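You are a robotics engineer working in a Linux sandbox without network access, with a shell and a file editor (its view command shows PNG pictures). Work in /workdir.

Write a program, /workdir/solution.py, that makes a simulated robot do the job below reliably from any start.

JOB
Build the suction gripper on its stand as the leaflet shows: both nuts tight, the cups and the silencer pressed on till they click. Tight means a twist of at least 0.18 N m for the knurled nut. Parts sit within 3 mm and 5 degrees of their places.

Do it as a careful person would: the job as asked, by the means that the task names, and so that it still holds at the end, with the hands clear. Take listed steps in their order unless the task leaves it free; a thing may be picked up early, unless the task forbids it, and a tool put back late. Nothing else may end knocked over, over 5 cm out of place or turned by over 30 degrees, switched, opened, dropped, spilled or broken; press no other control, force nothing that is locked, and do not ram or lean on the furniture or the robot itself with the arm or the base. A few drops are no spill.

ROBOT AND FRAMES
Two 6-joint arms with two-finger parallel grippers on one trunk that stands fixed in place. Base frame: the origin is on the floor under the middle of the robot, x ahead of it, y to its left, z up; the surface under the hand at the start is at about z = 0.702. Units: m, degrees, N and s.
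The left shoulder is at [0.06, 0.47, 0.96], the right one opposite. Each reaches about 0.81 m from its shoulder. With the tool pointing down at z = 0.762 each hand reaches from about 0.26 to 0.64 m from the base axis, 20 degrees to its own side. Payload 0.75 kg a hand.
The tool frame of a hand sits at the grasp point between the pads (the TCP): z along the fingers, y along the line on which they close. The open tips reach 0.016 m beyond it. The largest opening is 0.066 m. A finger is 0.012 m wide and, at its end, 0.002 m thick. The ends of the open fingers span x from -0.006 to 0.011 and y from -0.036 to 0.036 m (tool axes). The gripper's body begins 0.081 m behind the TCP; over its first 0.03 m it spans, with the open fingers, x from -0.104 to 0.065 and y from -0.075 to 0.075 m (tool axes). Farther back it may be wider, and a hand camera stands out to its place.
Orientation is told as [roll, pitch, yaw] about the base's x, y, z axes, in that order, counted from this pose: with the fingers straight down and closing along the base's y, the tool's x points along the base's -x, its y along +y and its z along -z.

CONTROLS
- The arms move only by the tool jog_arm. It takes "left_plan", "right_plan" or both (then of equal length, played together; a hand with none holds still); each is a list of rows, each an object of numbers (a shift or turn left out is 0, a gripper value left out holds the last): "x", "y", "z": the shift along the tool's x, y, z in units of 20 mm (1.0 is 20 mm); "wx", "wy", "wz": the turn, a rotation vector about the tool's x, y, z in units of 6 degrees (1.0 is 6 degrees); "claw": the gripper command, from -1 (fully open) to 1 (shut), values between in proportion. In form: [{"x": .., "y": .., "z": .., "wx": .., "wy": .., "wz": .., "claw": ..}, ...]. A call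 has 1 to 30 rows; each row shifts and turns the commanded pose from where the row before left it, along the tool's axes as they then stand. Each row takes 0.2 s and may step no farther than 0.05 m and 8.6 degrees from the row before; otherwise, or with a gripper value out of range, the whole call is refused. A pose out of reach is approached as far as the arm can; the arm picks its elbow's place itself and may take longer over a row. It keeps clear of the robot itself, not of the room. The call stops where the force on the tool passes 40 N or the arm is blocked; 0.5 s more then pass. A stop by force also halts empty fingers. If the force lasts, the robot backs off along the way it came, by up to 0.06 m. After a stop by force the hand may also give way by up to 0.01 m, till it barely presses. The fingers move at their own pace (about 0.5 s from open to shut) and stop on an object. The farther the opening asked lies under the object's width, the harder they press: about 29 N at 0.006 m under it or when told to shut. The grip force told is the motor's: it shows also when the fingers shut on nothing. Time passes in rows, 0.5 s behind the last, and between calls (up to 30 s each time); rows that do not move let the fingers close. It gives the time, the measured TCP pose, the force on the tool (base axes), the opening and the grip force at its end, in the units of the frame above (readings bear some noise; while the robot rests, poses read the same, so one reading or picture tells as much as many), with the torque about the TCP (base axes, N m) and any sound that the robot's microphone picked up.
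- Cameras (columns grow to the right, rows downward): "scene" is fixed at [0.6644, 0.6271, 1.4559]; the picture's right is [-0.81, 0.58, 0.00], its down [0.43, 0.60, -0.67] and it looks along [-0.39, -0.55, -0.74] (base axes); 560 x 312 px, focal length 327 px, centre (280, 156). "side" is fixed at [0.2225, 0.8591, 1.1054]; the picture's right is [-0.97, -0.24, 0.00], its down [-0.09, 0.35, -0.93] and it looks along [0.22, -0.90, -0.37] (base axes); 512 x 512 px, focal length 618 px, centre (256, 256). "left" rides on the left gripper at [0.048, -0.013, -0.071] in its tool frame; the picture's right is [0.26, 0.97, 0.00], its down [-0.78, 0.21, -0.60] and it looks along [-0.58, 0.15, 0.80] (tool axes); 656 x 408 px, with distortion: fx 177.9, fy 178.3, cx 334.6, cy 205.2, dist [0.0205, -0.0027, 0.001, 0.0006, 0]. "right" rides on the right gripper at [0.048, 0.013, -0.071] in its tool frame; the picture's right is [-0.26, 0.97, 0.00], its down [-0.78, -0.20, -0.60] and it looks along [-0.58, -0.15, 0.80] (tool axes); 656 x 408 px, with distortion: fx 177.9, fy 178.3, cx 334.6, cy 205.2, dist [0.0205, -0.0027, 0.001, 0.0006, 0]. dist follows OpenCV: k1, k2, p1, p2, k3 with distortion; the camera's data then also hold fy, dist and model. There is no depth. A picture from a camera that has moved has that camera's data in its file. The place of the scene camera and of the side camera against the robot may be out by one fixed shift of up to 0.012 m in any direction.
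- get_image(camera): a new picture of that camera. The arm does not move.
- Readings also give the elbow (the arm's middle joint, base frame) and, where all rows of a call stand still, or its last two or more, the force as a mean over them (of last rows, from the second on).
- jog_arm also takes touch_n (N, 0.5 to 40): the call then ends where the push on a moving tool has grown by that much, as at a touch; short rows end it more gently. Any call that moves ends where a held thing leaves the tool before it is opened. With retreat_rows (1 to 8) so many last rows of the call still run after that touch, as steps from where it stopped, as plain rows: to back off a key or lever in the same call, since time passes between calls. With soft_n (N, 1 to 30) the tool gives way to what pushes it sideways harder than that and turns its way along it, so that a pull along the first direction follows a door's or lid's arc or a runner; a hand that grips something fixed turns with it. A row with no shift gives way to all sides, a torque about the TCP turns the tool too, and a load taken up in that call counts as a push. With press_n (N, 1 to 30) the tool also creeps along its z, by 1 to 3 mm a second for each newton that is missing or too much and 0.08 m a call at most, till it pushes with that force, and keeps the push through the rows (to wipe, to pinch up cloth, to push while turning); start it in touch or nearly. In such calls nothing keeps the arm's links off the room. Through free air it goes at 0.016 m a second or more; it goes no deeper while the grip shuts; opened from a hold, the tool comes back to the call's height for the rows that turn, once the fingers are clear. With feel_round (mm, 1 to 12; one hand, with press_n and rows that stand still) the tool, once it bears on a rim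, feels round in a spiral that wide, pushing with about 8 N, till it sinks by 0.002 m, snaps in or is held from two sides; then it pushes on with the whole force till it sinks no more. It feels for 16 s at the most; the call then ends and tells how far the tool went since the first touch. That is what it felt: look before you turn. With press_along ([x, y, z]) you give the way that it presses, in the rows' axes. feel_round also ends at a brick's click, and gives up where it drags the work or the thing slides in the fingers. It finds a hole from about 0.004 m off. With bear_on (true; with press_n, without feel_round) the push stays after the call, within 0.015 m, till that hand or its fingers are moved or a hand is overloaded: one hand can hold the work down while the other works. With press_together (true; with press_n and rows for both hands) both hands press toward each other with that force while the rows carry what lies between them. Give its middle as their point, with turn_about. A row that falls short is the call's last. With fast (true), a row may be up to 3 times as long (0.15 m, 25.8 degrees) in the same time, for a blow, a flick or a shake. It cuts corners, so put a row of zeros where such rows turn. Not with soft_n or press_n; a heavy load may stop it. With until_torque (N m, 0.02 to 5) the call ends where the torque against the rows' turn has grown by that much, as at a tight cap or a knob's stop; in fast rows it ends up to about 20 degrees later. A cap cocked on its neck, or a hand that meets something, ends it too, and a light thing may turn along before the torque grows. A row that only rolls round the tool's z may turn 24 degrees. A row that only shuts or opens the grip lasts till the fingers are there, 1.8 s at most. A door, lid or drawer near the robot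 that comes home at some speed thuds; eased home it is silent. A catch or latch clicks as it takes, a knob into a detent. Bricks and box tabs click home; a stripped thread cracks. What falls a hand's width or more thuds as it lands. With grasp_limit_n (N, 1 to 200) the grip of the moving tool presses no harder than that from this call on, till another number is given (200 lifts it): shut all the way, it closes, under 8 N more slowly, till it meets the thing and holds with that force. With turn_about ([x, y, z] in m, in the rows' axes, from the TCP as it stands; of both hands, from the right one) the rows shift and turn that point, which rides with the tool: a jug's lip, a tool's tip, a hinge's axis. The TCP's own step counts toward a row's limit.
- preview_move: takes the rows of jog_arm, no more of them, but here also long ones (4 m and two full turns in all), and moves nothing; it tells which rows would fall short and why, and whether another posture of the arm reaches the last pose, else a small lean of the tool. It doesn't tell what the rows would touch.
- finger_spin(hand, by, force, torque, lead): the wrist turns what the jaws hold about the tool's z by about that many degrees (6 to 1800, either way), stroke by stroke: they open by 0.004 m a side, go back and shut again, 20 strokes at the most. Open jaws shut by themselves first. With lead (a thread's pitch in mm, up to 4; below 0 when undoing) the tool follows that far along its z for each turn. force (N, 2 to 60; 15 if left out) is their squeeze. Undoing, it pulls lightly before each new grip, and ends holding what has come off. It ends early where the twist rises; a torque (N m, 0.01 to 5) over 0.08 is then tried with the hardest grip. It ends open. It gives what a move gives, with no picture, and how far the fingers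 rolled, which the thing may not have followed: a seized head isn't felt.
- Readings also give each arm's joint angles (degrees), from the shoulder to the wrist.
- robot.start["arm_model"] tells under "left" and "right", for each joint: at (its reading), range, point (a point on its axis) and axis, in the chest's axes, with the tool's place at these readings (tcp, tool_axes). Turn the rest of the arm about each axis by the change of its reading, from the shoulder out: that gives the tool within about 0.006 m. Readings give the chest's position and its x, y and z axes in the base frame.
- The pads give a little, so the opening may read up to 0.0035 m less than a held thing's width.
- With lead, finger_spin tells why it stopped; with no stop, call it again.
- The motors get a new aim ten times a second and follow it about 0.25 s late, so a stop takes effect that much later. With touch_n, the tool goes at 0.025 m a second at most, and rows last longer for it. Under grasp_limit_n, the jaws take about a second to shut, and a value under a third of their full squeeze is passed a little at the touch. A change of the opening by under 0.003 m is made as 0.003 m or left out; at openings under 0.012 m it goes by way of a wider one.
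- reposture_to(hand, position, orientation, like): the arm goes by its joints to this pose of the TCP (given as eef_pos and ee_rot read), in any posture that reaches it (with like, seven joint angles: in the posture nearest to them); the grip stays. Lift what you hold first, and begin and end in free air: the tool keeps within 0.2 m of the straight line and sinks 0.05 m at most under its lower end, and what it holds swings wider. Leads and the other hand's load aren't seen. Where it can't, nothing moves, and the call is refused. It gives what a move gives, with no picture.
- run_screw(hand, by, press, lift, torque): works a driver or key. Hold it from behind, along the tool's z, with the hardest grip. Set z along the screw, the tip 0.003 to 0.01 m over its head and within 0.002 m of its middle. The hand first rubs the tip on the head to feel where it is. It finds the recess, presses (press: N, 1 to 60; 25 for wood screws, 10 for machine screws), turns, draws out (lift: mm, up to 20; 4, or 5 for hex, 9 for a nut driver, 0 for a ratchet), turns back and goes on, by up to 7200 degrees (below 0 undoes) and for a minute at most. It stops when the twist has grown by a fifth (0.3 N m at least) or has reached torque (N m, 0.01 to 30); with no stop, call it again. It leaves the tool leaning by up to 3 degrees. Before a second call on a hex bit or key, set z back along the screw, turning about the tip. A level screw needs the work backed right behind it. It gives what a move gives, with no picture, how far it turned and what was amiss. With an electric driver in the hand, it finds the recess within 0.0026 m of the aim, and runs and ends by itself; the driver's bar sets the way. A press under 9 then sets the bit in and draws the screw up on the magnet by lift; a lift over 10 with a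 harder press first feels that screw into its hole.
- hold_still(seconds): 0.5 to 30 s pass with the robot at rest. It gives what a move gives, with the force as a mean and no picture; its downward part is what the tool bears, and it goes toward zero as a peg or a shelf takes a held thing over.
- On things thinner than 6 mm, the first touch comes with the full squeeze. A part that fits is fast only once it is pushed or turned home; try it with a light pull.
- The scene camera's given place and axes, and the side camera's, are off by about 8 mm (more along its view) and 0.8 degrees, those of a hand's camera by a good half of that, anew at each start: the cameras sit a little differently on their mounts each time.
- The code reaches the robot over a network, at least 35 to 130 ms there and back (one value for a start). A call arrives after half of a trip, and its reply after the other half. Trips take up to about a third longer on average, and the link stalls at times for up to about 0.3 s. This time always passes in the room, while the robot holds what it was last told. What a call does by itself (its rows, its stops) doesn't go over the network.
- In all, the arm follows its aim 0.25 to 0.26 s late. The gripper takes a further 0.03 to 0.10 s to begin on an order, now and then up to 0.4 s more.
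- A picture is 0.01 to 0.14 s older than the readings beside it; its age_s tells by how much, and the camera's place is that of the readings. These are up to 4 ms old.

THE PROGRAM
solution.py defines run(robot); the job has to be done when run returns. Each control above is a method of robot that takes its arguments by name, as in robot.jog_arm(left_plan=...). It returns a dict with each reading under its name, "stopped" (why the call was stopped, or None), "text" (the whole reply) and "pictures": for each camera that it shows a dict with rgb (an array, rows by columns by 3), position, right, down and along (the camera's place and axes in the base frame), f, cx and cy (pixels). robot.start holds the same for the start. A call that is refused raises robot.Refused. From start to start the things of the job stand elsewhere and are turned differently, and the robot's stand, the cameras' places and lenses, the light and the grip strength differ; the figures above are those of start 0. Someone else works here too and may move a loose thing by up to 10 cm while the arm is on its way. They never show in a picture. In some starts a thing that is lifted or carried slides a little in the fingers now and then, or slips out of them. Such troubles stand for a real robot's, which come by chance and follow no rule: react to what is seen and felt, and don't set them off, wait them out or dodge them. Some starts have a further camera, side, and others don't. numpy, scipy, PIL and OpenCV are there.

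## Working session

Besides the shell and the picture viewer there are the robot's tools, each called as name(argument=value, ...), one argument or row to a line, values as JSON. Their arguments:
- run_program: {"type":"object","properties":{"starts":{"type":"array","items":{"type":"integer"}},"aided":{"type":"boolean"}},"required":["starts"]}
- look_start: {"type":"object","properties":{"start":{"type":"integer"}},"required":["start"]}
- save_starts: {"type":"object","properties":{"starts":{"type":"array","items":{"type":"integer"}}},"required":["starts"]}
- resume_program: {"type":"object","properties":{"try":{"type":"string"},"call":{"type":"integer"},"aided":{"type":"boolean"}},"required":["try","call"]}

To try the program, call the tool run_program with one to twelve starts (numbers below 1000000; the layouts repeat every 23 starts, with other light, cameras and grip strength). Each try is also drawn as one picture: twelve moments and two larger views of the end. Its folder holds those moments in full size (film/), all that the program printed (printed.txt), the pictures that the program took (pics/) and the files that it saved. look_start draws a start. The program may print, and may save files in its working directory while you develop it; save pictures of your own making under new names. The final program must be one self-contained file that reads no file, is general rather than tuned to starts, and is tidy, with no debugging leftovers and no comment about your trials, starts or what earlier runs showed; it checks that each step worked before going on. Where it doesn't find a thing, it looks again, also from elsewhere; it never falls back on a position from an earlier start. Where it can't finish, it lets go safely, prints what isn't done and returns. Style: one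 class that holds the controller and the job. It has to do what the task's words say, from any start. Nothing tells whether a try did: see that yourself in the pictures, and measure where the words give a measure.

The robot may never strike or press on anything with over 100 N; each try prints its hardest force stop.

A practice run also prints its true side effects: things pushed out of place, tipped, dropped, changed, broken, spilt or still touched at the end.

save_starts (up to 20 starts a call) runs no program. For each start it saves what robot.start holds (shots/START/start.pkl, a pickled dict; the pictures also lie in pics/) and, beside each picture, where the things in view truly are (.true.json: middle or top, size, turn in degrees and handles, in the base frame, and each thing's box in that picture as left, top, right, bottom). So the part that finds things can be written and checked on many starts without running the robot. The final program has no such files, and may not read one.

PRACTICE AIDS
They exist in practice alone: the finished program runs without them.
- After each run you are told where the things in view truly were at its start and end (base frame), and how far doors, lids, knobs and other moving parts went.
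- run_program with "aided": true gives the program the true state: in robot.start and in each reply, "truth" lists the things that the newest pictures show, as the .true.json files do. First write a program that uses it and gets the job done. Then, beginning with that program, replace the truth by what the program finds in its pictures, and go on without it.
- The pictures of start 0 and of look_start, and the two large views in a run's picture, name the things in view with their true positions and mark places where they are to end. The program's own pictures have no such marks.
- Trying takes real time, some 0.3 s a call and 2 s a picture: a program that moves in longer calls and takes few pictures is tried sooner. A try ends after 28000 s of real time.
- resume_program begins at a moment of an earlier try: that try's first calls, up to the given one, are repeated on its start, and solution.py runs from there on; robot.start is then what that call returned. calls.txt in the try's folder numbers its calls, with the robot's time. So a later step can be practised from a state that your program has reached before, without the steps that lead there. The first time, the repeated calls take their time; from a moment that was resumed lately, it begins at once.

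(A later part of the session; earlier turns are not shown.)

```bash
cd /workdir && cat src/h_find.py src/i_plan.py
```

```text
    # ------------------------------------------------------------ finding things

    def look(self, arm):
        """Takes a picture and tracks the held part and the large, well-known things in it."""
        view = self.snap(arm)
        if arm.held:
            self.doubt(arm.held, spread(np.array([0.3, 0.05, 0.3]), np.array([0.2, 1, 0.2])))
            view.held = self.track(view, arm.held)
            if not view.held:
                swivel = 10 if np.isinf(arm.held.grasp.cost) else 1.5
                self.doubt(arm.held, spread(np.array([5, 0.5, 5]), np.array([swivel, 10, swivel])))
                view.held = self.track(view, arm.held)
        for thing in [self.manifold, *self.of('keeper'), *([] if self.manifold.seat else [self.stand])]:
            if not thing.lost and thing.holder is None and norm(self.middle(thing) - view.T[:3, 3]) < 0.35:
                self.track(view, thing)
        return view

    def glance(self, point, back, sides=(), arms=None):
        """Looks at a point from close by, with a free line of sight and away from the sides already seen."""
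        tilts, headings, backs = (a.ravel() for a in np.meshgrid(
            np.radians([-15, 0, 15, 30, 45]), np.arange(24) * 15 * DEG, back + np.array([0, 0.04, 0.09, 0.16])))
        poses = pointing(point, headings, tilts) @ frame(None, np.c_[0 * backs - 0.012, 0 * backs, -backs])
        around = [(s, T) for s, T in self.bodies() if distance(s, apply(inverse(T), point[None]))[0] > 0]
        best = None
        for arm in arms or self.arms:
            q = self.joints(arm, poses)
            able = np.flatnonzero(leeway(q) > 3 * DEG)
            able = able[clearance(poses[able], self.load(arm), self.obstacles(), floor=self.floor) > 0.008] if len(able) else able
            if len(able):
                eyes = apply(poses[able], arm.mount[None, :3, 3])[:, 0]
                costs = (np.abs(q[able] - arm.q) @ (1, 1, 1, 0.3, 0.3, 0.3) * 0.5 + 1.5 * arm.parked + 30 * backs[able]
                         + 2 * tilts[able] ** 2 + 6 * hidden(Record(T=frame(None, point)), eyes, around)
                         + sum(4 * np.exp(-(norm(unit(eyes - point) - side) / 0.5) ** 2) for side in sides))
                if best is None or costs.min() < best[0]:
                    best = costs.min(), arm, poses[able[costs.argmin()]]
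        if best is None:
            return []
        self.travel(*best[1:])
        return [self.look(best[1])]

    def circle(self, point, count=3, back=0.06, arms=None):
        """Views of a point from several sides."""
        views = []
        for _ in range(count):
            views += self.glance(point, back, [unit(view.T[:3, 3] - point) for view in views], arms)
        return views

    def best_plate(self, views, kinds, foot, others):
        """The kind and pose of the level plate that views show best; the manifold alone is blue."""
        best, s, plates = Record(merit=0.0, quality=0.0), SHAPES[kinds[0]], [body for body in others if body[0].blocks]
        half_turns = [twist(np.r_[0, 0, 0, UP * np.pi], about) for about in (np.zeros(3), s.centre) if kinds == ['manifold']]
        for view in views:
            guesses = [T for T in plate_guesses(view, s, foot, 12) if self.on_table(apply(T, s.points), 0.01).all()
                       and clearance(T[None], np.r_[s.centre, 0][None], plates, floor=0)[0] > 0.015
                       and (blueness([view], s, T) > 0.5) == (kinds == ['manifold'])]
            guesses = [(fit(view, [(s, T)], others, apply(T, s.centre), flat(5, 2, 3)), T) for T in guesses[:4]]
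            for guess, T in sorted(guesses, key=lambda pair: -pair[0].merit)[:1]:
                T, centre = guess.motion @ T, apply(T, s.centre)
                some = sorted(views, key=lambda other: norm(other.T[:3, 3] - centre) * (other is not view))[:5]
                for kind, turn in product(kinds, [np.eye(4), *half_turns]) if guess.merit > 20 else ():
                    found = fit_views(some, SHAPES[kind], shifted(T, UP * (foot - T[2, 3])) @ turn, flat(4, 2, 2), others)
                    found.merit *= np.exp(-((found.T[2, 3] - foot) / (5 * MM)) ** 2)
                    print('    plate', kind, 'q %.2f m %.0f blue %.2f' % (found.quality, found.merit, blueness(some, SHAPES[kind], found.T)), found.T[:3, 3] * 1e3)  #DEV
                    if found.merit > best.merit:
                        best, best.kind = found, kind
            if best.quality > 0.7 and best.merit > 250:
                break
        return best if best.quality > 0.45 and best.merit > 70 else None

    def on_table(self, points, slack=0.0):
        """Which points lie over the table and not behind the leaflet."""
        across, behind = apply(inverse(self.leaflet.T), points)[:, :2].T
        return ((np.abs(points[:, 0] - self.stand.T[0, 3]) < 0.205 + slack) & (np.abs(points[:, 1]) < 0.62)
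                & ((np.abs(across) > 0.21) | (behind < slack)))

    def take_bearings(self):
        """Calibrates the hand cameras on the fingers, finds the stand and the leaflet, and calibrates the arms."""
        views = [self.snap(arm, self.robot.start['pictures'][arm.name]) for arm in self.arms]
        for view in views:
            self.calibrate(view)
            self.grip(view.arm, 0.04)
            self.calibrate(self.snap(view.arm))
            self.grip(view.arm, WIDEST)
        for arm, x, y in product(self.arms[::-1], (0.44, 0.38, 0.48), (0.05, 0.13)):
            pose = pointing((x, arm.side * y, 0.93), 0, 15 * DEG)
            if self.stand.lost and leeway(self.joints(arm, pose)) > 2 * DEG:
                self.travel(arm, pose)
                views.append(self.snap(arm))
                self.find_stand(views[-1])
        if self.stand.lost:
            raise RuntimeError('the stand was not found')
        self.reset(self.leaflet, self.stand.T @ frame(None, (0, 0.11, 0)), flat(8, 1, 2))
        for arm in self.arms[::-1]:
            views += self.circle(apply(self.stand.T, (-0.02 * arm.side, 0, 0.03)), 4, 0.1, [arm])
        self.review(views, [])
        trials = [fit_views(views, self.leaflet.shape, self.stand.T @ frame(None, (x, 0.12, 0)),
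                            flat(np.array([8, 15]), 0.5, 1.5), []) for x in np.arange(-0.06, 0.08, 0.03)]
        self.leaflet.T = max(trials, key=lambda found: found.merit).T
        print('  stand', self.stand.T[:3, 3] * 1e3, 'leaflet', (inverse(self.stand.T) @ self.leaflet.T)[:3, 3] * 1e3, [int(t.merit) for t in trials], [a.offset / DEG for a in self.arms])  #DEV
        return views

    def find_stand(self, view):
        stand, finds = self.stand, []
        for stand.T in plate_guesses(view, stand.shape, TABLE):
            self.reset(stand, stand.T, flat(4, 0.3, 2))
            H = self.sensitivity(view.arm, stand, self.middle(stand))
            found = fit(view, [(stand.shape, stand.T)], [], self.middle(stand), H @ self.cov @ H.T + spread(0.15, 0.1))
            finds.append((found, stand.T))
        print('  stand?', [(round(f.share, 2), f.count, int(f.merit)) for f, _ in finds])  #DEV
        found, T = max(finds, key=lambda pair: pair[0].merit)
        self.reset(stand, T, flat(12, 0.3, 4))
        stand.lost = not (found.merit > 90 and found.share > 0.72 and self.track(view, stand))

    def review(self, views, things):
        """Goes through earlier views again with the present calibration, and tracks things in them."""
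        for view in views:
            self.note(view.arm, view.reading)
            self.aim(view)
            for thing in things:
                if norm(self.middle(thing) - view.T[:3, 3]) < 0.3:
                    self.track(view, thing)
        self.read(self.reply)

    def sweep(self):
        """Views of the whole table."""
        x, views = self.stand.T[0, 3], []
        for arm in sorted(self.arms, key=lambda arm: arm.parked):
            for k, y in enumerate(np.arange(0.03, 0.55, 0.115) * arm.side):
                spots = np.array([(x + ahead, y, TABLE) for ahead in (-0.13, -0.02, 0.09)[::(-1) ** k]])
                for spot in spots[self.on_table(spots, -0.03)]:
                    views += self.glance(spot, 0.11, [unit(view.T[:3, 3] - spot) for view in views[-1:]], [arm])
        return views

    def take_stock(self, views, kinds):
        """Drops the loose things that views should show but don't, then looks for them and for missing kinds."""
        for thing in self.of('rack', 'board', *GRASPS):
            others = self.bodies(thing)
            some = [] if thing.lost or thing.holder else showing(views, self.middle(thing), others, 0.25)[:3]
            found = len(some) > 1 and fit_views(some, thing.shape, thing.T, spread(2, 3), others)
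            if found and found.quality < 0.2 and found.share < 0.7:
                print('  GONE', thing.kind, self.middle(thing) * 1e3)  #DEV
                thing.lost, kinds = True, [*kinds, thing.kind]
        self.find_plates(views, kinds)
        for view in views:
            view.blind = covered(view, [(s, view.T @ T) for s, T in view.blinds])
        for kind in (*HUES, *RINGS):
            if kind in kinds:
                self.find_parts(views, kind)

    def find_plates(self, views, wanted):
        near = sorted(views, key=lambda view: view.T[2, 3])
        for kinds, foot in ((('manifold',), 0), (('keeper',), 0.014), (('keeper',), 0), *[(('rack', 'board'), 0)] * 2):
            missing = {thing.kind: thing for thing in self.of(*kinds) if thing.lost and thing.kind in wanted}
            found = missing and self.best_plate(near, list(missing), TABLE + foot, self.bodies())
            if found:
                thing, thing.sure = missing[found.kind], True
                self.reset(thing, found.T, flat(4, 1.5, 1.5))
                if found.kind in PLATES:
                    self.review(views, [thing])
                if foot and self.of('feet')[0].lost:
                    self.reset(self.of('feet')[0], shifted(thing.T, -UP * foot), spread(2, 1))
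                print('  found', thing.kind, self.middle(thing) * 1e3, np.arctan2(thing.T[1, 0], thing.T[0, 0]) / DEG)  #DEV

    def find_parts(self, views, kind):
        """Tries the places where views agree on a hint for a kind of small part."""
        missing = [thing for thing in self.of(kind) if thing.lost]
        if not missing:
            return
        grid = np.stack(np.meshgrid(np.arange(0.15, 0.8, 0.004), np.arange(-0.62, 0.62, 0.004), TABLE), -1).reshape(-1, 3)
        places = grid[self.on_table(grid)][:, None] + np.outer([8, 17, 27, 38, 50, 64, 80], UP) * MM
        gaps, scores = np.ones(places.shape[:2]), None
        for s, T in self.bodies():
            near = norm(places - apply(T, s.centre)) < s.radius + 0.03
            gaps[near] = np.minimum(gaps[near], distance(s, apply(inverse(T), places[near])))
        free = (gaps > 2 * MM) & ((places[..., 2] < TABLE + 0.055) | (gaps < 0.025))
        for _ in range(len(missing) + (10 if kind in RINGS else 4)):
            scores = hints(views, kind, places, self.bodies()) if scores is None else scores
            at = np.unravel_index((scores * free).argmax(), free.shape)
            if not missing or not (scores * free)[at] > 0.03:
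                break
            free &= norm((places - places[at]) * (1, 1, 0.6)) > 0.015
            if self.recognise(views, missing[0], places[at]):
                missing, scores = missing[1:], None

    def recognise(self, views, thing, point):
        """Tries whether views show a small part near a point, and looks closer where the answer is doubtful."""
        kind, bodies = thing.kind, self.bodies()
        some = showing(views, point + 4 * MM * UP, [body for body in bodies if body[0].blocks], 0.35)[:4]
        if not some:
            return False
        found, close = identify(some, kind, point, bodies), len(showing(some, point + 4 * MM * UP, [], 0.16)) > 1
        print('    %s hint' % kind, point * 1e3, len(some), close, 'q %.2f m %.0f s %.2f' % (found.quality, found.merit, found.share), apply(found.T, SHAPES[kind].centre) * 1e3, 'tilt %.0f' % (np.arccos(found.T[2, 2]) / DEG))  #DEV
        if not close and 0.2 < found.quality and (found.quality < 0.6 or len(some) < 3):
            point, close = apply(found.T, thing.shape.centre), True
            found = identify(self.circle(point) + some[:1], kind, point, self.bodies())
            print('      closer q %.2f m %.0f s %.2f' % (found.quality, found.merit, found.share), apply(found.T, SHAPES[kind].centre) * 1e3, 'tilt %.0f' % (np.arccos(found.T[2, 2]) / DEG))  #DEV
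        if found.quality > {'spacer': 0.6, 'nut': 0.2 if found.share > 0.76 else 0.45}.get(kind, 0.45):
            thing.sure = close or found.T[2, 2] > 0.99
            self.reset(thing, self.way_up(thing, found.T) if kind == 'nut' else found.T, spread(2, 4))
            print('  found', kind, self.middle(thing) * 1e3, 'axis', found.T[:3, 2], 'q %.2f' % found.quality)  #DEV
        return not thing.lost

    def way_up(self, nut, T):
        """Pictures don't tell a nut's top: it stays where it was known to be, and is otherwise taken to be up."""
        nut.sided = nut.sided and abs(T[:3, 2] @ nut.T[:3, 2]) > 0.7
        return T if T[:3, 2] @ (nut.T[:3, 2] if nut.sided else UP) >= 0 else T @ flip('nut')

    def recognise_plate(self, views, thing):
        some = sorted(views, key=lambda view: norm(view.T[:3, 3] - self.middle(thing)))[:5]
        found = fallen_plate(some, thing.kind, thing.T, self.bodies())
        print('    fallen q %.2f m %.0f s %.2f' % (found.quality, found.merit, found.share), apply(found.T, thing.shape.centre) * 1e3, found.T[:3, 2])  #DEV
        if found.quality > 0.68 and (blueness(some, thing.shape, found.T) > 0.5) == (thing is self.manifold):
            thing.sure = True
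            self.reset(thing, found.T, spread(2, 1.5))

    def seek(self, thing):
        """Finds a part anew: where it was last, then round about, then all over the table."""
        place = self.middle(thing)
        place[2] = min(place[2], TABLE + 0.03 + 0.03 * (norm(place[:2] - self.stand.T[:2, 3]) < 0.12))
        thing.lost = True
        ring = place + np.array([(x, y, 0) for x, y in ((-0.07, 0.07), (0.05, 0.07), (0.05, -0.07), (-0.07, -0.07))])
        views = []
        for stage in range(0 if self.on_table(place[None], 0.05)[0] else 2, 3):
            if thing.lost:
                print('  seek', thing.kind, 'stage', stage, place * 1e3)  #DEV
                views += (self.circle(place) if stage == 0 else self.sweep() if stage == 2 else
                          [view for spot in ring for view in self.glance(spot, 0.09)])
                self.take_stock(views, [thing.kind])
                if views and thing.kind in PLATES:
                    self.recognise_plate(views, thing)
                elif thing.lost and stage == 0:
                    self.recognise(views, thing, self.middle(thing))
        if thing.lost:
            raise RuntimeError(f'a part ({thing.kind}) was not found')

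    # ------------------------------------------------------------ planning

    def grasp_costs(self, arm, kind, poses, grasps, bodies, lenient=0):
        """What it costs an arm to hold a part, for each of its poses, grasps and symmetries; lenient cuts the margins."""
        T = poses[:, None, None] @ SYMMETRIES[kind] @ np.array([grasp.T for grasp in grasps])[:, None]
        costs = np.full(T.shape[:3], np.inf)
        at = np.array(np.nonzero((T[..., 2, 2] < (-0.4 if lenient else -0.49)) & (np.abs(T[..., 2, 1]) < 0.6)))
        tools = T[tuple(at)]
        behind = tools @ frame(None, (0, 0, -0.045))
        room = np.min([leeway(self.joints(arm, P)) for P in (tools, behind, shifted(tools, UP * 0.055))], axis=0)
        room -= 0 if lenient else 0.7 * DEG
        widths = np.array([grasp.width for grasp in grasps])[at[1]]
        for width in np.unique(widths):
            keep, gaps = np.flatnonzero((widths == width) & (room > 0)), 0.02
            for P, opening in ((tools, width + 8 * MM), (tools, width - 2 * MM), (behind, width + 8 * MM)):
                if len(keep):
                    gaps = np.minimum(gaps, clearance(P[keep], hand_points(opening), bodies, 0.012) + 1.5 * MM * lenient)
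                    keep, gaps = keep[gaps > 0], gaps[gaps > 0]
            tilts = np.arccos(np.clip(-tools[keep, 2, 2], -1, 1))
            costs[tuple(at[:, keep])] = 4 * MM / (gaps + MM) + 24 * (room[keep] / DEG + 1) ** -1.5 + tilts ** 2 + tilts ** 6
        return costs

    def seat_costs(self, arm, seat, grasps, bodies, lenient=0):
        """The same at a seat, for each grasp and symmetry; a nut needs room to be turned."""
        pose = self.seat_pose(seat)
        costs = self.grasp_costs(arm, seat.kind, pose[None], grasps, bodies, lenient)[0]
        if seat.kind == 'nut':
            q = self.joints(arm, pose @ SYMMETRIES['nut'] @ np.array([grasp.T for grasp in grasps])[:, None])
            costs = np.where(np.abs(q - np.roll(q, 1, axis=1)).max(2) < JERK, costs, np.inf)
            costs = np.max([np.roll(costs, k, axis=1) for k in range(4)], axis=0)
        return costs + np.array([[grasp.cost] for grasp in grasps])

    def take_costs(self, arm, thing, bodies, lenient=0):
        """The same for a loose part; one that lies may also be taken askew, since it turns as the fingers shut."""
        pose = raised(thing.shape, thing.T, TABLE)
        skews = SKEWS if abs(pose[2, 2]) < 0.3 and thing.kind not in RINGS else SKEWS[:1]
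        poses = np.array([twist(np.r_[0, 0, 0, UP * skew], self.middle(thing)) @ pose for skew in skews])
        costs = self.grasp_costs(arm, thing.kind, poses, GRASPS[thing.kind], bodies, lenient)
        return np.hstack([cost + 7 * bool(skew) for cost, skew in zip(costs, skews)]) + [[grasp.toll] for grasp in GRASPS[thing.kind]]

    def stopovers(self, thing):
        """Free places and steady ways in which a part can be put down to be taken anew."""
        s, (x, y) = thing.shape, self.stand.T[:2, 3]
        bodies = self.obstacles(thing) + [(ROOM_OVER_STAND, self.stand.T)]
        spots = np.array([(x + ahead, side, TABLE + 0.008) for ahead in np.arange(-0.17, 0.12, 0.02)
                          for side in np.arange(-0.42, 0.43, 0.02)])
        if thing.kind in PLATES:
            poses = np.array([resting(s, R, spot) for spot in spots[np.abs(spots[:, 1]) < 0.25] for R in directions((0,), 1)])
            poses = (poses[:, None] @ np.array([twist(np.r_[0, 0, 0, UP * k * 15 * DEG], s.centre) for k in range(24)])).reshape(-1, 4, 4)
            corners = apply(poses, s.blocks[0].corners)
            poses = poses[self.on_table(corners.reshape(-1, 3), 0.02).reshape(-1, 8).all(1)]
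            gaps = clearance(poses, part_points(s, np.eye(4)), bodies[:-1], floor=0)
            return poses[gaps > min(0.012, max(0.004, gaps.max() - 0.004))]
        spots = spots[self.on_table(spots, -0.03)]
        gaps = clearance(frame(None, spots), np.zeros((1, 4)), bodies, 0.06, floor=0)
        merits = np.minimum(gaps, 0.205 - x + spots[:, 0]) - 0.08 * np.abs(spots[:, 1] - y / 2)
        chosen = []
        for k in np.argsort(-merits):
            if len(chosen) < 8 and gaps[k] > s.radius + 5 * MM and all(norm(spots[k] - spot) > 0.065 for spot in chosen):
                chosen.append(spots[k])
        turns = directions((LYING_TILTS[thing.kind], 0, *[180] * (thing.kind == 'nut')), 12)
        return np.array([resting(s, R, spot) for spot in chosen for R in turns]).reshape(-1, 4, 4)

    def route(self, thing, seat, aside=False, direct=False, lenient=0):
        """The cheapest way to get a part to a seat, by way of the table if need be (or, with aside, for sure).

        Gives the cost, and the first leg's arm, grasp, pose of taking and pose of leaving (None for the seat)."""
        kind, grasps, bodies, held = thing.kind, GRASPS[thing.kind], self.obstacles(thing), thing.holder is not None
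        noise = lambda costs: costs + self.rng.random(costs.shape) * min(thing.failures, 3)
        if held:
            arms, first = [thing.holder], [Record(**{**vars(thing.grasp), 'T': inverse(thing.T)})]
            takes = np.zeros((1, 1, 1))
        else:
            arms, first = self.arms, grasps
            takes = noise(np.array([self.take_costs(arm, thing, bodies, lenient) for arm in arms]))
        ends = noise(np.array([self.seat_costs(arm, seat, first, bodies, held + lenient) for arm in arms]))
        totals = takes.min(2) + ends.min(2) + (np.inf if aside else 0)
        a, g = np.unravel_index(totals.argmin(), totals.shape)
        best = Record(cost=totals[a, g], goal=None, turn=SYMMETRIES[kind][ends[a, g].argmin()])
        if direct:
            return min(best.cost, 8 + takes.min())
        stops = self.stopovers(thing) if best.cost > (12 if held else 7) and np.isfinite(takes).any() else []
        if held and lenient > 1:
            stops = np.array([*stops, thing.origin])
        if len(stops):
            lying = np.abs(stops[:, 2, 2]) < 0.5
            unsteady = 2.0 * lying * (kind in (*RINGS, 'stem')) + 2.0 * ~lying * (kind == 'silencer')
            later = bodies + [(STACK, self.stand.T)] * aside
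            holds = np.array([self.grasp_costs(arm, kind, stops, grasps, later, lenient) for arm in self.arms])
            legs = holds.min(3) + [grasp.toll for grasp in grasps]
            finals = np.array([self.seat_costs(arm, seat, grasps, bodies, lenient).min(1) for arm in self.arms])
            rest = 3 + unsteady + (legs + finals[:, None]).min((0, 2))
            for _ in range(2):
                rest = np.minimum(rest, 3 + unsteady + (legs + (legs + rest[:, None]).min(1)[:, None]).min((0, 2)))
            rest = np.minimum(rest, 60.0) if aside or held else rest
            holds = noise(self.grasp_costs(arms[0], kind, stops, first, bodies, 1 + lenient)[None] if held else holds)
            totals = takes.min(2)[:, None] + holds.min(3) + rest[:, None]
            if totals.min() < best.cost:
                a, p, g = np.unravel_index(totals.argmin(), totals.shape)
                best = Record(cost=totals.min(), goal=stops[p], turn=SYMMETRIES[kind][holds[a, p, g].argmin()])
        if np.isinf(best.cost) and lenient < 2:
            return self.route(thing, seat, aside, lenient=lenient + 1)
        skew, start = divmod(takes[a, g].argmin(), len(SYMMETRIES[kind]))
        best.thing, best.arm, best.grasp, best.start, best.skew = thing, arms[a], first[g], SYMMETRIES[kind][start], SKEWS[skew]
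        print('  route' + '!' * lenient, kind, 'held' if held else self.middle(thing) * 1e3, '%.1f' % best.cost, best.arm.name, 'skew %.0f' % (best.skew / DEG), 'endwise' if best.grasp.toll == 4 else 'toll %.1f' % best.grasp.toll, 'beta %.0f h %.0f' % (np.arctan2(best.grasp.T[:2, 2] @ -best.grasp.T[:2, 0] if held else best.grasp.T[0, 2], -best.grasp.T[2, 2]) / DEG, apply(best.grasp.T, best.grasp.pinch)[2] * 1e3), 'seat' if best.goal is None else (best.goal[:3, 3] * 1e3, best.goal[:3, 2]))  #DEV
        return best
```

```bash
cd /workdir && cat src/j_handle.py && cat plan.py && cat devrun.py && cat stock.py
```

```text
    # ------------------------------------------------------------ taking and putting down

    def opening(self, T, width, thing):
        """The widest of a few openings at which the fingers have room round a part."""
        openings = np.minimum(width + np.array([16, 12, 8]) * MM, WIDEST)
        gaps = np.array([clearance(T[None], hand_points(opening), self.obstacles(thing))[0] for opening in openings])
        return openings[np.argmax(gaps >= min(3 * MM, gaps.max() - 0.3 * MM))]

    def confirm(self, arm, thing):
        """Checks in a new picture that a loose part is where it is thought to be."""
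        view = self.look(arm)
        self.doubt(thing, flat(1, 0.5, 1) if thing.kind in PLATES else spread(1, 2))
        return self.track(view, thing)

    def take(self, leg):
        """Grasps a part."""
        arm, thing, grasp = leg.arm, leg.thing, leg.grasp
        thing.origin = thing.T = thing.T @ leg.start

        def at(back):
            T = raised(thing.shape, thing.T, TABLE - 2 * MM) @ grasp.T
            return twist(np.r_[0, 0, 0, UP * leg.skew], apply(T, grasp.pinch)) @ T @ frame(None, (0, 0, -back))

        arm.ajar = self.opening(at(0), grasp.width + 6 * MM * bool(leg.skew), thing)
        self.grip(arm, arm.ajar)
        self.travel(arm, at(0.045))
        seen = self.confirm(arm, thing)
        if seen:
            self.settle(arm, at(0.026), 3 * MM)
            seen = self.confirm(arm, thing) or self.confirm(arm, thing)
        if not seen:
            thing.sure = False
            raise RuntimeError('a part is not where it was')
        self.settle(arm, at(0.024), 2.5 * MM)
        self.settle(arm, at(0), pace=0.006)
        miss = inverse(self.tool(arm)) @ at(0)
        self.grip(arm, 0, grasp_limit_n=CUP_GRIP if thing.kind in CUPS else 200)
        self.jog(arm, [arm.command] * 2)
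        print('  shut', thing.kind, 'miss', difference(miss, np.eye(4)) * SC, 'w %.1f' % (arm.width * 1e3), self.reply[arm.name + '_grip_force'])  #DEV
        thing.sure = False
        if not (0.4 * grasp.width if thing.kind in CUPS else grasp.width - 4.5 * MM) < arm.width < grasp.width + 2 * MM:
            raise RuntimeError('a grasp missed')
        slip = np.r_[apply(miss, grasp.pinch) - grasp.pinch, rotvec(miss[:3, :3])] * (1, 0, 1, 0, 1, 0)
        arm.held, thing.holder, thing.grasp, thing.unseen = thing, arm, grasp, 0
        self.reset(thing, twist(slip, grasp.pinch) @ inverse(grasp.T), spread(np.array([1, 0.25, 1]), np.array([0.7, 3, 0.7])))

    def lift(self, arm):
        self.rise(arm, 0.024, 0.006)
        self.rise(arm, 0.026)
        self.see_held(arm)

    def see_held(self, arm):
        """Finds in a new picture how the part sits in the fingers; a setback if that has changed much."""
        thing, before = arm.held, arm.held.T
        view = self.look(arm)
        view = view if view.held else self.look(arm)
        for angle in np.radians([20, -20, 40, -40, 60, -60, 85, -85]):
            if not view.held:
                thing.T = twist(np.eye(6)[4] * angle, thing.grasp.pinch) @ before
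                view.held = self.track(view, thing)
        if not view.held:
            thing.T, thing.unseen = before, thing.unseen + 1
            raise RuntimeError('the part in the hand is not seen as it should be')
        if norm(apply(thing.T, thing.shape.centre) - apply(before, thing.shape.centre)) > 6 * MM or thing.T[:3, 2] @ before[:3, 2] < 0.985:
            raise RuntimeError('a part has moved in the fingers')

    def let_go(self, arm):
        """Opens the fingers a little and draws them back."""
        thing = self.drop(arm)
        self.grip(arm, self.opening(self.tool(arm), thing.grasp.width, thing))
        self.line(arm, self.tool(arm) @ frame(None, (0, 0, -0.045)), 0.012, free=False)
        return thing

    def put_down(self, arm, goal):
        thing = arm.held
        self.travel(arm, shifted(goal, UP * 0.04) @ inverse(thing.T), 0.02)
        if not thing.unseen:
            self.see_held(arm)
        self.line(arm, shifted(goal, UP * 0.008) @ inverse(thing.T), 0.012)
        self.look(arm)
        self.line(arm, shifted(goal, -UP * 0.0015) @ inverse(thing.T), 0.003, free=False)
        print('  put', thing.kind, difference(self.where(thing), goal) * SC)  #DEV
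        self.let_go(arm)
        thing.failures += 0.2
        thing.sure = self.confirm(arm, thing) and (thing.kind in PLATES or thing.T[2, 2] > 0.99)

    def entered(self, thing, seat):
        """How high a loose part stands over a seat if it is found on its way in there, or else None."""
        turned = inverse(self.seat_pose(seat)) @ thing.T
        off = apply(turned, thing.shape.centre) - thing.shape.centre
        square = max(np.trace(turned[:3, :3] @ turn[:3, :3]) for turn in SYMMETRIES[thing.kind]) > 2.95
        return off[2] if square and norm(off[:2]) < 4 * MM and off[2] < seat.inside + 4 * MM * (thing.kind == 'nut') else None

    def either_way_up(self, nut, seat, aside, leg):
        """Takes a nut's top, while that is not known, to be the face that gives the cheaper route."""
        T, nut.T = nut.T, nut.T @ flip('nut')
        other = self.route(nut, seat, aside)
        if other.cost < leg.cost:
            return other
        nut.T = T
        return leg

    def carry(self, thing, seat, aside=False):
        """Takes a part one leg nearer to a seat, or with aside out of the way; tells whether there was a way."""
        self.snapped = False
        if not thing.sure and thing.holder is None:
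            self.seek(thing)
        height = None if aside or thing.holder else self.entered(thing, seat)
        if height is not None and thing.kind == 'nut':
            seat.proud = float(np.clip(height, 0, THREAD))
            self.build_in(thing, seat)
            return True
        if height is not None:
            thing.T = shifted(self.seat_pose(seat), UP * height)
        leg = self.route(thing, seat, aside)
        if not thing.sided and thing.holder is None:
            leg = self.either_way_up(thing, seat, aside, leg)
        if np.isinf(leg.cost):
            return False
        if thing.holder is None:
            self.take(leg)
            if height is not None:
                thing.T = thing.T @ inverse(leg.start)
                self.mount(leg.arm, seat)
                return True
            self.lift(leg.arm)
            leg = self.route(thing, seat, aside)
            if np.isinf(leg.cost):
                raise RuntimeError('there is no place for the part as it is held')
        thing.T = thing.T @ inverse(leg.turn)
        if leg.goal is None:
            self.enter(leg.arm, seat)
            self.mount(leg.arm, seat)
        else:
            self.put_down(leg.arm, leg.goal)
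        return True
# offline planner test: python3 plan.py 0 1 2 ...   (kinematics only)
from vdev import *
import io,contextlib
STANDS=pickle.load(open('/workdir/stands.pkl','rb'))
STANDS.update({0:(.455,.07),3:(.505,.02),2:(.505,-.03),4:(.455,.07),9:(.405,.07),14:(.505,-.18),7:(.555,-.03),13:(.455,-.03),21:(.405,.02),22:(.555,-.13),18:(.455,-.08),15:(.455,.07),12:(.455,.02),8:(.505,.02),11:(.455,-.08),1:(.505,.07)})
def build(n,seed=0):
    st=pickle.load(open(f'/workdir/shots/{n}/start.pkl','rb')); b=GripperBuilder(Record(start=st,Refused=KeyError)); rng=np.random.default_rng(n+100*seed)
    def put(kind,T): t=next(t for t in b.of(kind) if t.lost); t.T,t.lost,t.sure=T,False,True; return t
    put('stand',frame(spin(2,-np.pi/2),(*STANDS[n],TABLE))); put('leaflet',b.stand.T@frame(None,(0.02,0.11,0)))
    tr=truth(n); stems=[]
    for t in tr:
        k=KIND.get(t['name']); c=np.array(t['centre'])
        if k=='manifold': put(k,tpose(t))
        elif k=='keeper': put(k,tpose(t)); put('feet',shifted(tpose(t),-UP*.014))
        elif k in('stem','spacer'): put(k,frame(None,c-SHAPES[k].centre)); stems.append(c); yaw=t['yaw']
        elif k:
            best=None
            for h in rng.random(30)*2*np.pi:
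                R=spin(2,h)@spin(1,t['tilt']*DEG); T=frame(R,c-R@SHAPES[k].centre); g=clearance(T[None],part_points(SHAPES[k],np.eye(4)),b.bodies(),floor=0)[0]
                if best is None or g>best[0]: best=g,T
                if g>0.001: break
            put(k,best[1])
    R=spin(2,(yaw+90)*DEG); put('rack',frame(R,np.r_[np.mean(stems,0)[:2],TABLE]+R@[.025,0,0]))
    for t in b.things:
        while t.lost and t.kind!='board':
            p=np.array([b.stand.T[0,3]+rng.uniform(-.18,.1),rng.uniform(.15,.45) if t.kind=='silencer' else rng.uniform(-.45,-.1),0])
            T=resting(t.shape,spin(2,rng.random()*6.3)@spin(1,DEG*(91 if t.kind=='silencer' else rng.choice([0,0,90]))),p)
            if clearance(T[None],part_points(t.shape,np.eye(4)),b.obstacles(),floor=0)[0]>.006: t.T,t.lost,t.sure=T,False,True; t.sided=t.kind!='nut' or T[2,2]>.9
    b.log=[]
    def take(leg):
        arm,t=leg.arm,leg.thing; t.origin=t.T=t.T@leg.start; arm.held,t.holder,t.grasp,t.unseen=t,arm,leg.grasp,0
        t.T=twist(np.r_[rng.normal()*MM,0,rng.normal()*MM,0,rng.normal()*(0.7 if t.kind in PLATES else 2)*DEG,0],leg.grasp.pinch)@inverse(leg.grasp.T); b.log.append('%s%s%.0f'%(t.kind[:3],leg.arm.name[0].upper(),leg.cost)+'s'*bool(leg.skew)+'e'*bool(leg.grasp.toll==4)+('o%.0f'%(1e3*abs(apply(leg.grasp.T,leg.grasp.pinch)[0]-t.shape.centre[0])) if t.kind in PLATES else ''))
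    def put_down(arm,goal): t=arm.held; arm.held=t.holder=None; t.T=goal@twist(np.r_[rng.normal(size=2)*2*MM*(goal[2,2]>.9),0,0,0,0],np.zeros(3)); t.failures+=.2; b.log.append('v' if goal[2,2]>.9 else '_')
    def mount(arm,seat):
        if seat.kind=='nut' and os.environ.get('FLIP') and not hasattr(arm.held,'done'):
            arm.held.done=arm.held.sided=True; arm.held.T=arm.held.T@flip('nut'); raise RuntimeError('flip')
        t=arm.held; tool=b.seat_pose(seat)@inverse(t.T); arm.held=t.holder=None; t.T=b.seat_pose(seat); b.log[-1]+='(%.0f)'%(np.arccos(-tool[2,2])/DEG)
        t.seat,seat.thing,seat.done=seat,t,True
        if seat.kind=='nut': w=max((b.window(a,seat,g) for a in b.arms for g in TURNING_GRASPS),key=lambda w:w.merit); b.log[-1]+='w%d/%d'%(15*len(w.turns)-15,w.grasp.cost*10)
    b.take,b.put_down,b.mount=take,put_down,mount; b.lift=b.enter=lambda *a:0; b.back_off=lambda:b.log.append('!'); b.sounds=lambda:''
    return b
if __name__=='__main__':
    for n in map(int,sys.argv[1:]):
        b=build(n%23,n//23); t0=time.process_time(); res='ok'
        with contextlib.redirect_stdout(io.StringIO()):
            try:
                for k,seat in enumerate(b.seats): b.fill(seat)
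            except RuntimeError as e: res='FAIL %d %s %s'%(k,seat.kind,e)
        print(n,STANDS[n%23],res,'cpu %.0f'%(time.process_time()-t0),' '.join(x for x in b.log[:70] if not os.environ.get('P') or x[:3] in os.environ['P'] or x=='!'),flush=True)


# ---- development harness
import pickle, time, os, sys, traceback
np.set_printoptions(suppress=True, linewidth=200, precision=2)
SC = np.array([1e3] * 3 + [1 / DEG] * 3)
LIMIT = 1500
class Overtime(BaseException): pass
class Tap:
    def __init__(s, robot):
        s._r = robot; s.start = robot.start; s.Refused = robot.Refused; s.n = 0; s.t0 = time.time(); s.tag = ''; s.truth = robot.start.get('truth')
        s.f = open('tap.pkl', 'wb'); pickle.dump(s.start, s.f)
    def __getattr__(s, name):
        def call(**kw):
            if time.time() - s.t0 > LIMIT: raise Overtime()
            r = getattr(s._r, name)(**kw); s.n += 1
            light = dict(r, pictures={c: {k: v for k, v in p.items() if k != 'rgb'} for c, p in r.get('pictures', {}).items()})
            pickle.dump(dict(name=name, kw=kw, r=light, tag=s.tag, n=s.n), s.f); s.f.flush()
            if r.get('truth'): s.truth = r['truth']
            return r
        return call
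def run(robot):
    tap = Tap(robot); t0 = time.time(); out = sys.stdout; sys.stdout = open('log.txt', 'w', buffering=1)
    try: experiment(tap)
    except BaseException: print(traceback.format_exc()); print(traceback.format_exc()[-90:], file=out)
    sys.stdout = out; print('calls', tap.n, 'real', round(time.time() - t0), 'cpu', round(time.process_time()))

def save(b, name):
    keep = b.robot, b.setbacks; b.robot = b.setbacks = None
    for t in b.things: t.shape = None
    reply = b.reply; b.reply = {k: v for k, v in reply.items() if k != 'pictures'}
    pickle.dump(vars(b), open(name, 'wb')); b.robot, b.setbacks = keep
    for t in b.things: t.shape = SHAPES[t.kind]
def restore(robot, name):
    b = GripperBuilder.__new__(GripperBuilder); vars(b).update(pickle.load(open(name, 'rb'))); b.robot = robot
    for t in b.things: t.shape = SHAPES[t.kind]
    b.snapped = False; b.deadline = 1e9; b.setbacks = RuntimeError, ValueError, IndexError, cv2.error, robot.Refused
    for t in b.things: vars(t).setdefault('unseen', 0)
    for seat in b.seats: vars(seat).setdefault('proud', 0.0); vars(seat).setdefault('done', seat.thing is not None)
    return b
def stamp(b, text): print('== %s  call %d  t %.0f  cpu %.0f' % (text, b.robot.n, b.reply['time_s'], time.process_time()))
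_snap = GripperBuilder.snap
def snap(b, arm, picture=None):
    v = _snap(b, arm, picture); v.n = b.robot.n; print('     #%d %s' % (v.n, arm.name), b.tool(arm)[:3, 3] * 1e3); return v
GripperBuilder.snap = snap
def steps(b, first=0, last=99):
    for k, seat in list(enumerate(b.seats))[first:last]:
        stamp(b, 'seat %d %s' % (k, seat.kind)); save(b, 'ck%d_%d.pkl' % (k, b.robot.n)); b.fill(seat)
    stamp(b, 'end'); save(b, 'ckend_%d.pkl' % b.robot.n)
_stock = GripperBuilder.take_stock
def take_stock(b, views, kinds):
    if hasattr(b.robot, 'n'):
        b._views = [Record(**{k: v for k, v in vars(view).items() if k not in ('rgb', 'blind', 'blinds')}) for view in views]
        save(b, 'stock_%d.pkl' % b.robot.n); del b._views
    _stock(b, views, kinds)
GripperBuilder.take_stock = take_stock
_look = GripperBuilder.look
def look(b, arm):
    v = _look(b, arm)
    if arm.held and b.robot.truth and arm.held.kind not in PLATES:
        m = b.middle(arm.held); t = min(b.robot.truth, key=lambda t: norm(np.array(t['centre']) - m))
        if norm(np.array(t['centre']) - m) < 0.012: print('      TRUE', t['name'], (np.array(t['centre']) - m) * 1e3, 'tilt', t['tilt'], 'est %.0f' % (np.arccos(min(1, b.where(arm.held)[2, 2])) / DEG))
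    return v
GripperBuilder.look = look

def true_nut(b, seat):
    p = b.seat_pose(seat)[:3, 3]
    return [(t['yaw'], t['foot_top_z'][0]) for t in b.robot.truth or [] if 'nut' in t['name'] and norm(np.array(t['centre']) - p) < 0.03]
PROBE = False
def probe(b, way, seat):
    if not (PROBE and seat.done): return
    print('  PROBE')
    for torque in (0.26, 0.32): b.stroke(way, seat, 30 * DEG, until_torque=torque)
    for _ in range(2): b.stroke(way, seat, 44 * DEG, fast=True)
    for torque in (0.26, 0.34): b.stroke(way, seat, 44 * DEG, fast=True, until_torque=torque)
    b.stroke(way, seat, 30 * DEG)
    arm = way.arm
    if way.grasp.cost == 0 and seat is b.seats[11]:
        b.orbit(arm, b.where(seat.thing), way.grasp.T, way.now, way.turns.mean())
        b.settle(arm, b.where(seat.thing) @ frame(spin(2, way.turns.mean())) @ way.grasp.T, 1.2 * MM, 0.006)
        r0 = b.reply
        for torque in (0.22, 0.35):
            b.read(b.robot.finger_spin(hand=arm.name, by=60, force=60, torque=torque, lead=1)); print('   SPIN', torque, true_nut(b, seat), b.sounds())
        r, q = b.reply, arm.q.copy(); b.read(b.robot.reposture_to(hand=arm.name, position=r[arm.name + '_eef_pos'], orientation=r[arm.name + '_ee_rot'], like=r[arm.name + '_joint angles']))
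        arm.command = q; b.grip(arm, arm.ajar)

GripperBuilder.sounds = lambda self: [line for line in self.reply['text'].split('\n') if not line.startswith(('left', 'right', 'chest', 'time', 'stops so far', 'taken')) and line]
# offline take_stock on the views of a logged try:  python3 stock.py RUN [k]
from vdev import *
def load(run,k=0):
    st,L=tap(run); f=sorted(glob.glob(f'/workdir/runs/{run}/stock_*.pkl'),key=lambda f:int(f.split('_')[-1][:-4]))[k]
    b=GripperBuilder.__new__(GripperBuilder); vars(b).update(pickle.load(open(f,'rb'))); b.robot=None; b.snapped=False
    for s in b.seats: s.proud=getattr(s,'proud',0)
    for t in b.things: t.shape=SHAPES[t.kind]
    for v in b._views:
        l=[l for l in L if l['n']==v.n]
        p=dict(l[0]['r']['pictures'][v.arm.name],rgb=rgb(run,l[0])) if l and l[0]['name']=='get_image' else st['pictures'][v.arm.name]
        v.rgb=p['rgb']; v.gain=make_view(p,None).gain; v.blinds=[(s,inverse(v.arm.mount)@T) for s,T in fingers(v.width)]
    b.circle=lambda point,*a,**k: (print('      (circle)'),showing(b._views,point,[],0.35)[:3])[1]
    return b,b._views
if __name__=='__main__':
    b,V=load(sys.argv[1],int(sys.argv[2]) if len(sys.argv)>2 else 0); t=time.time(); b.take_stock(V,list(SHAPES)); print('missing',[t.kind for t in b.things if t.lost],'cpu',time.time()-t)
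```

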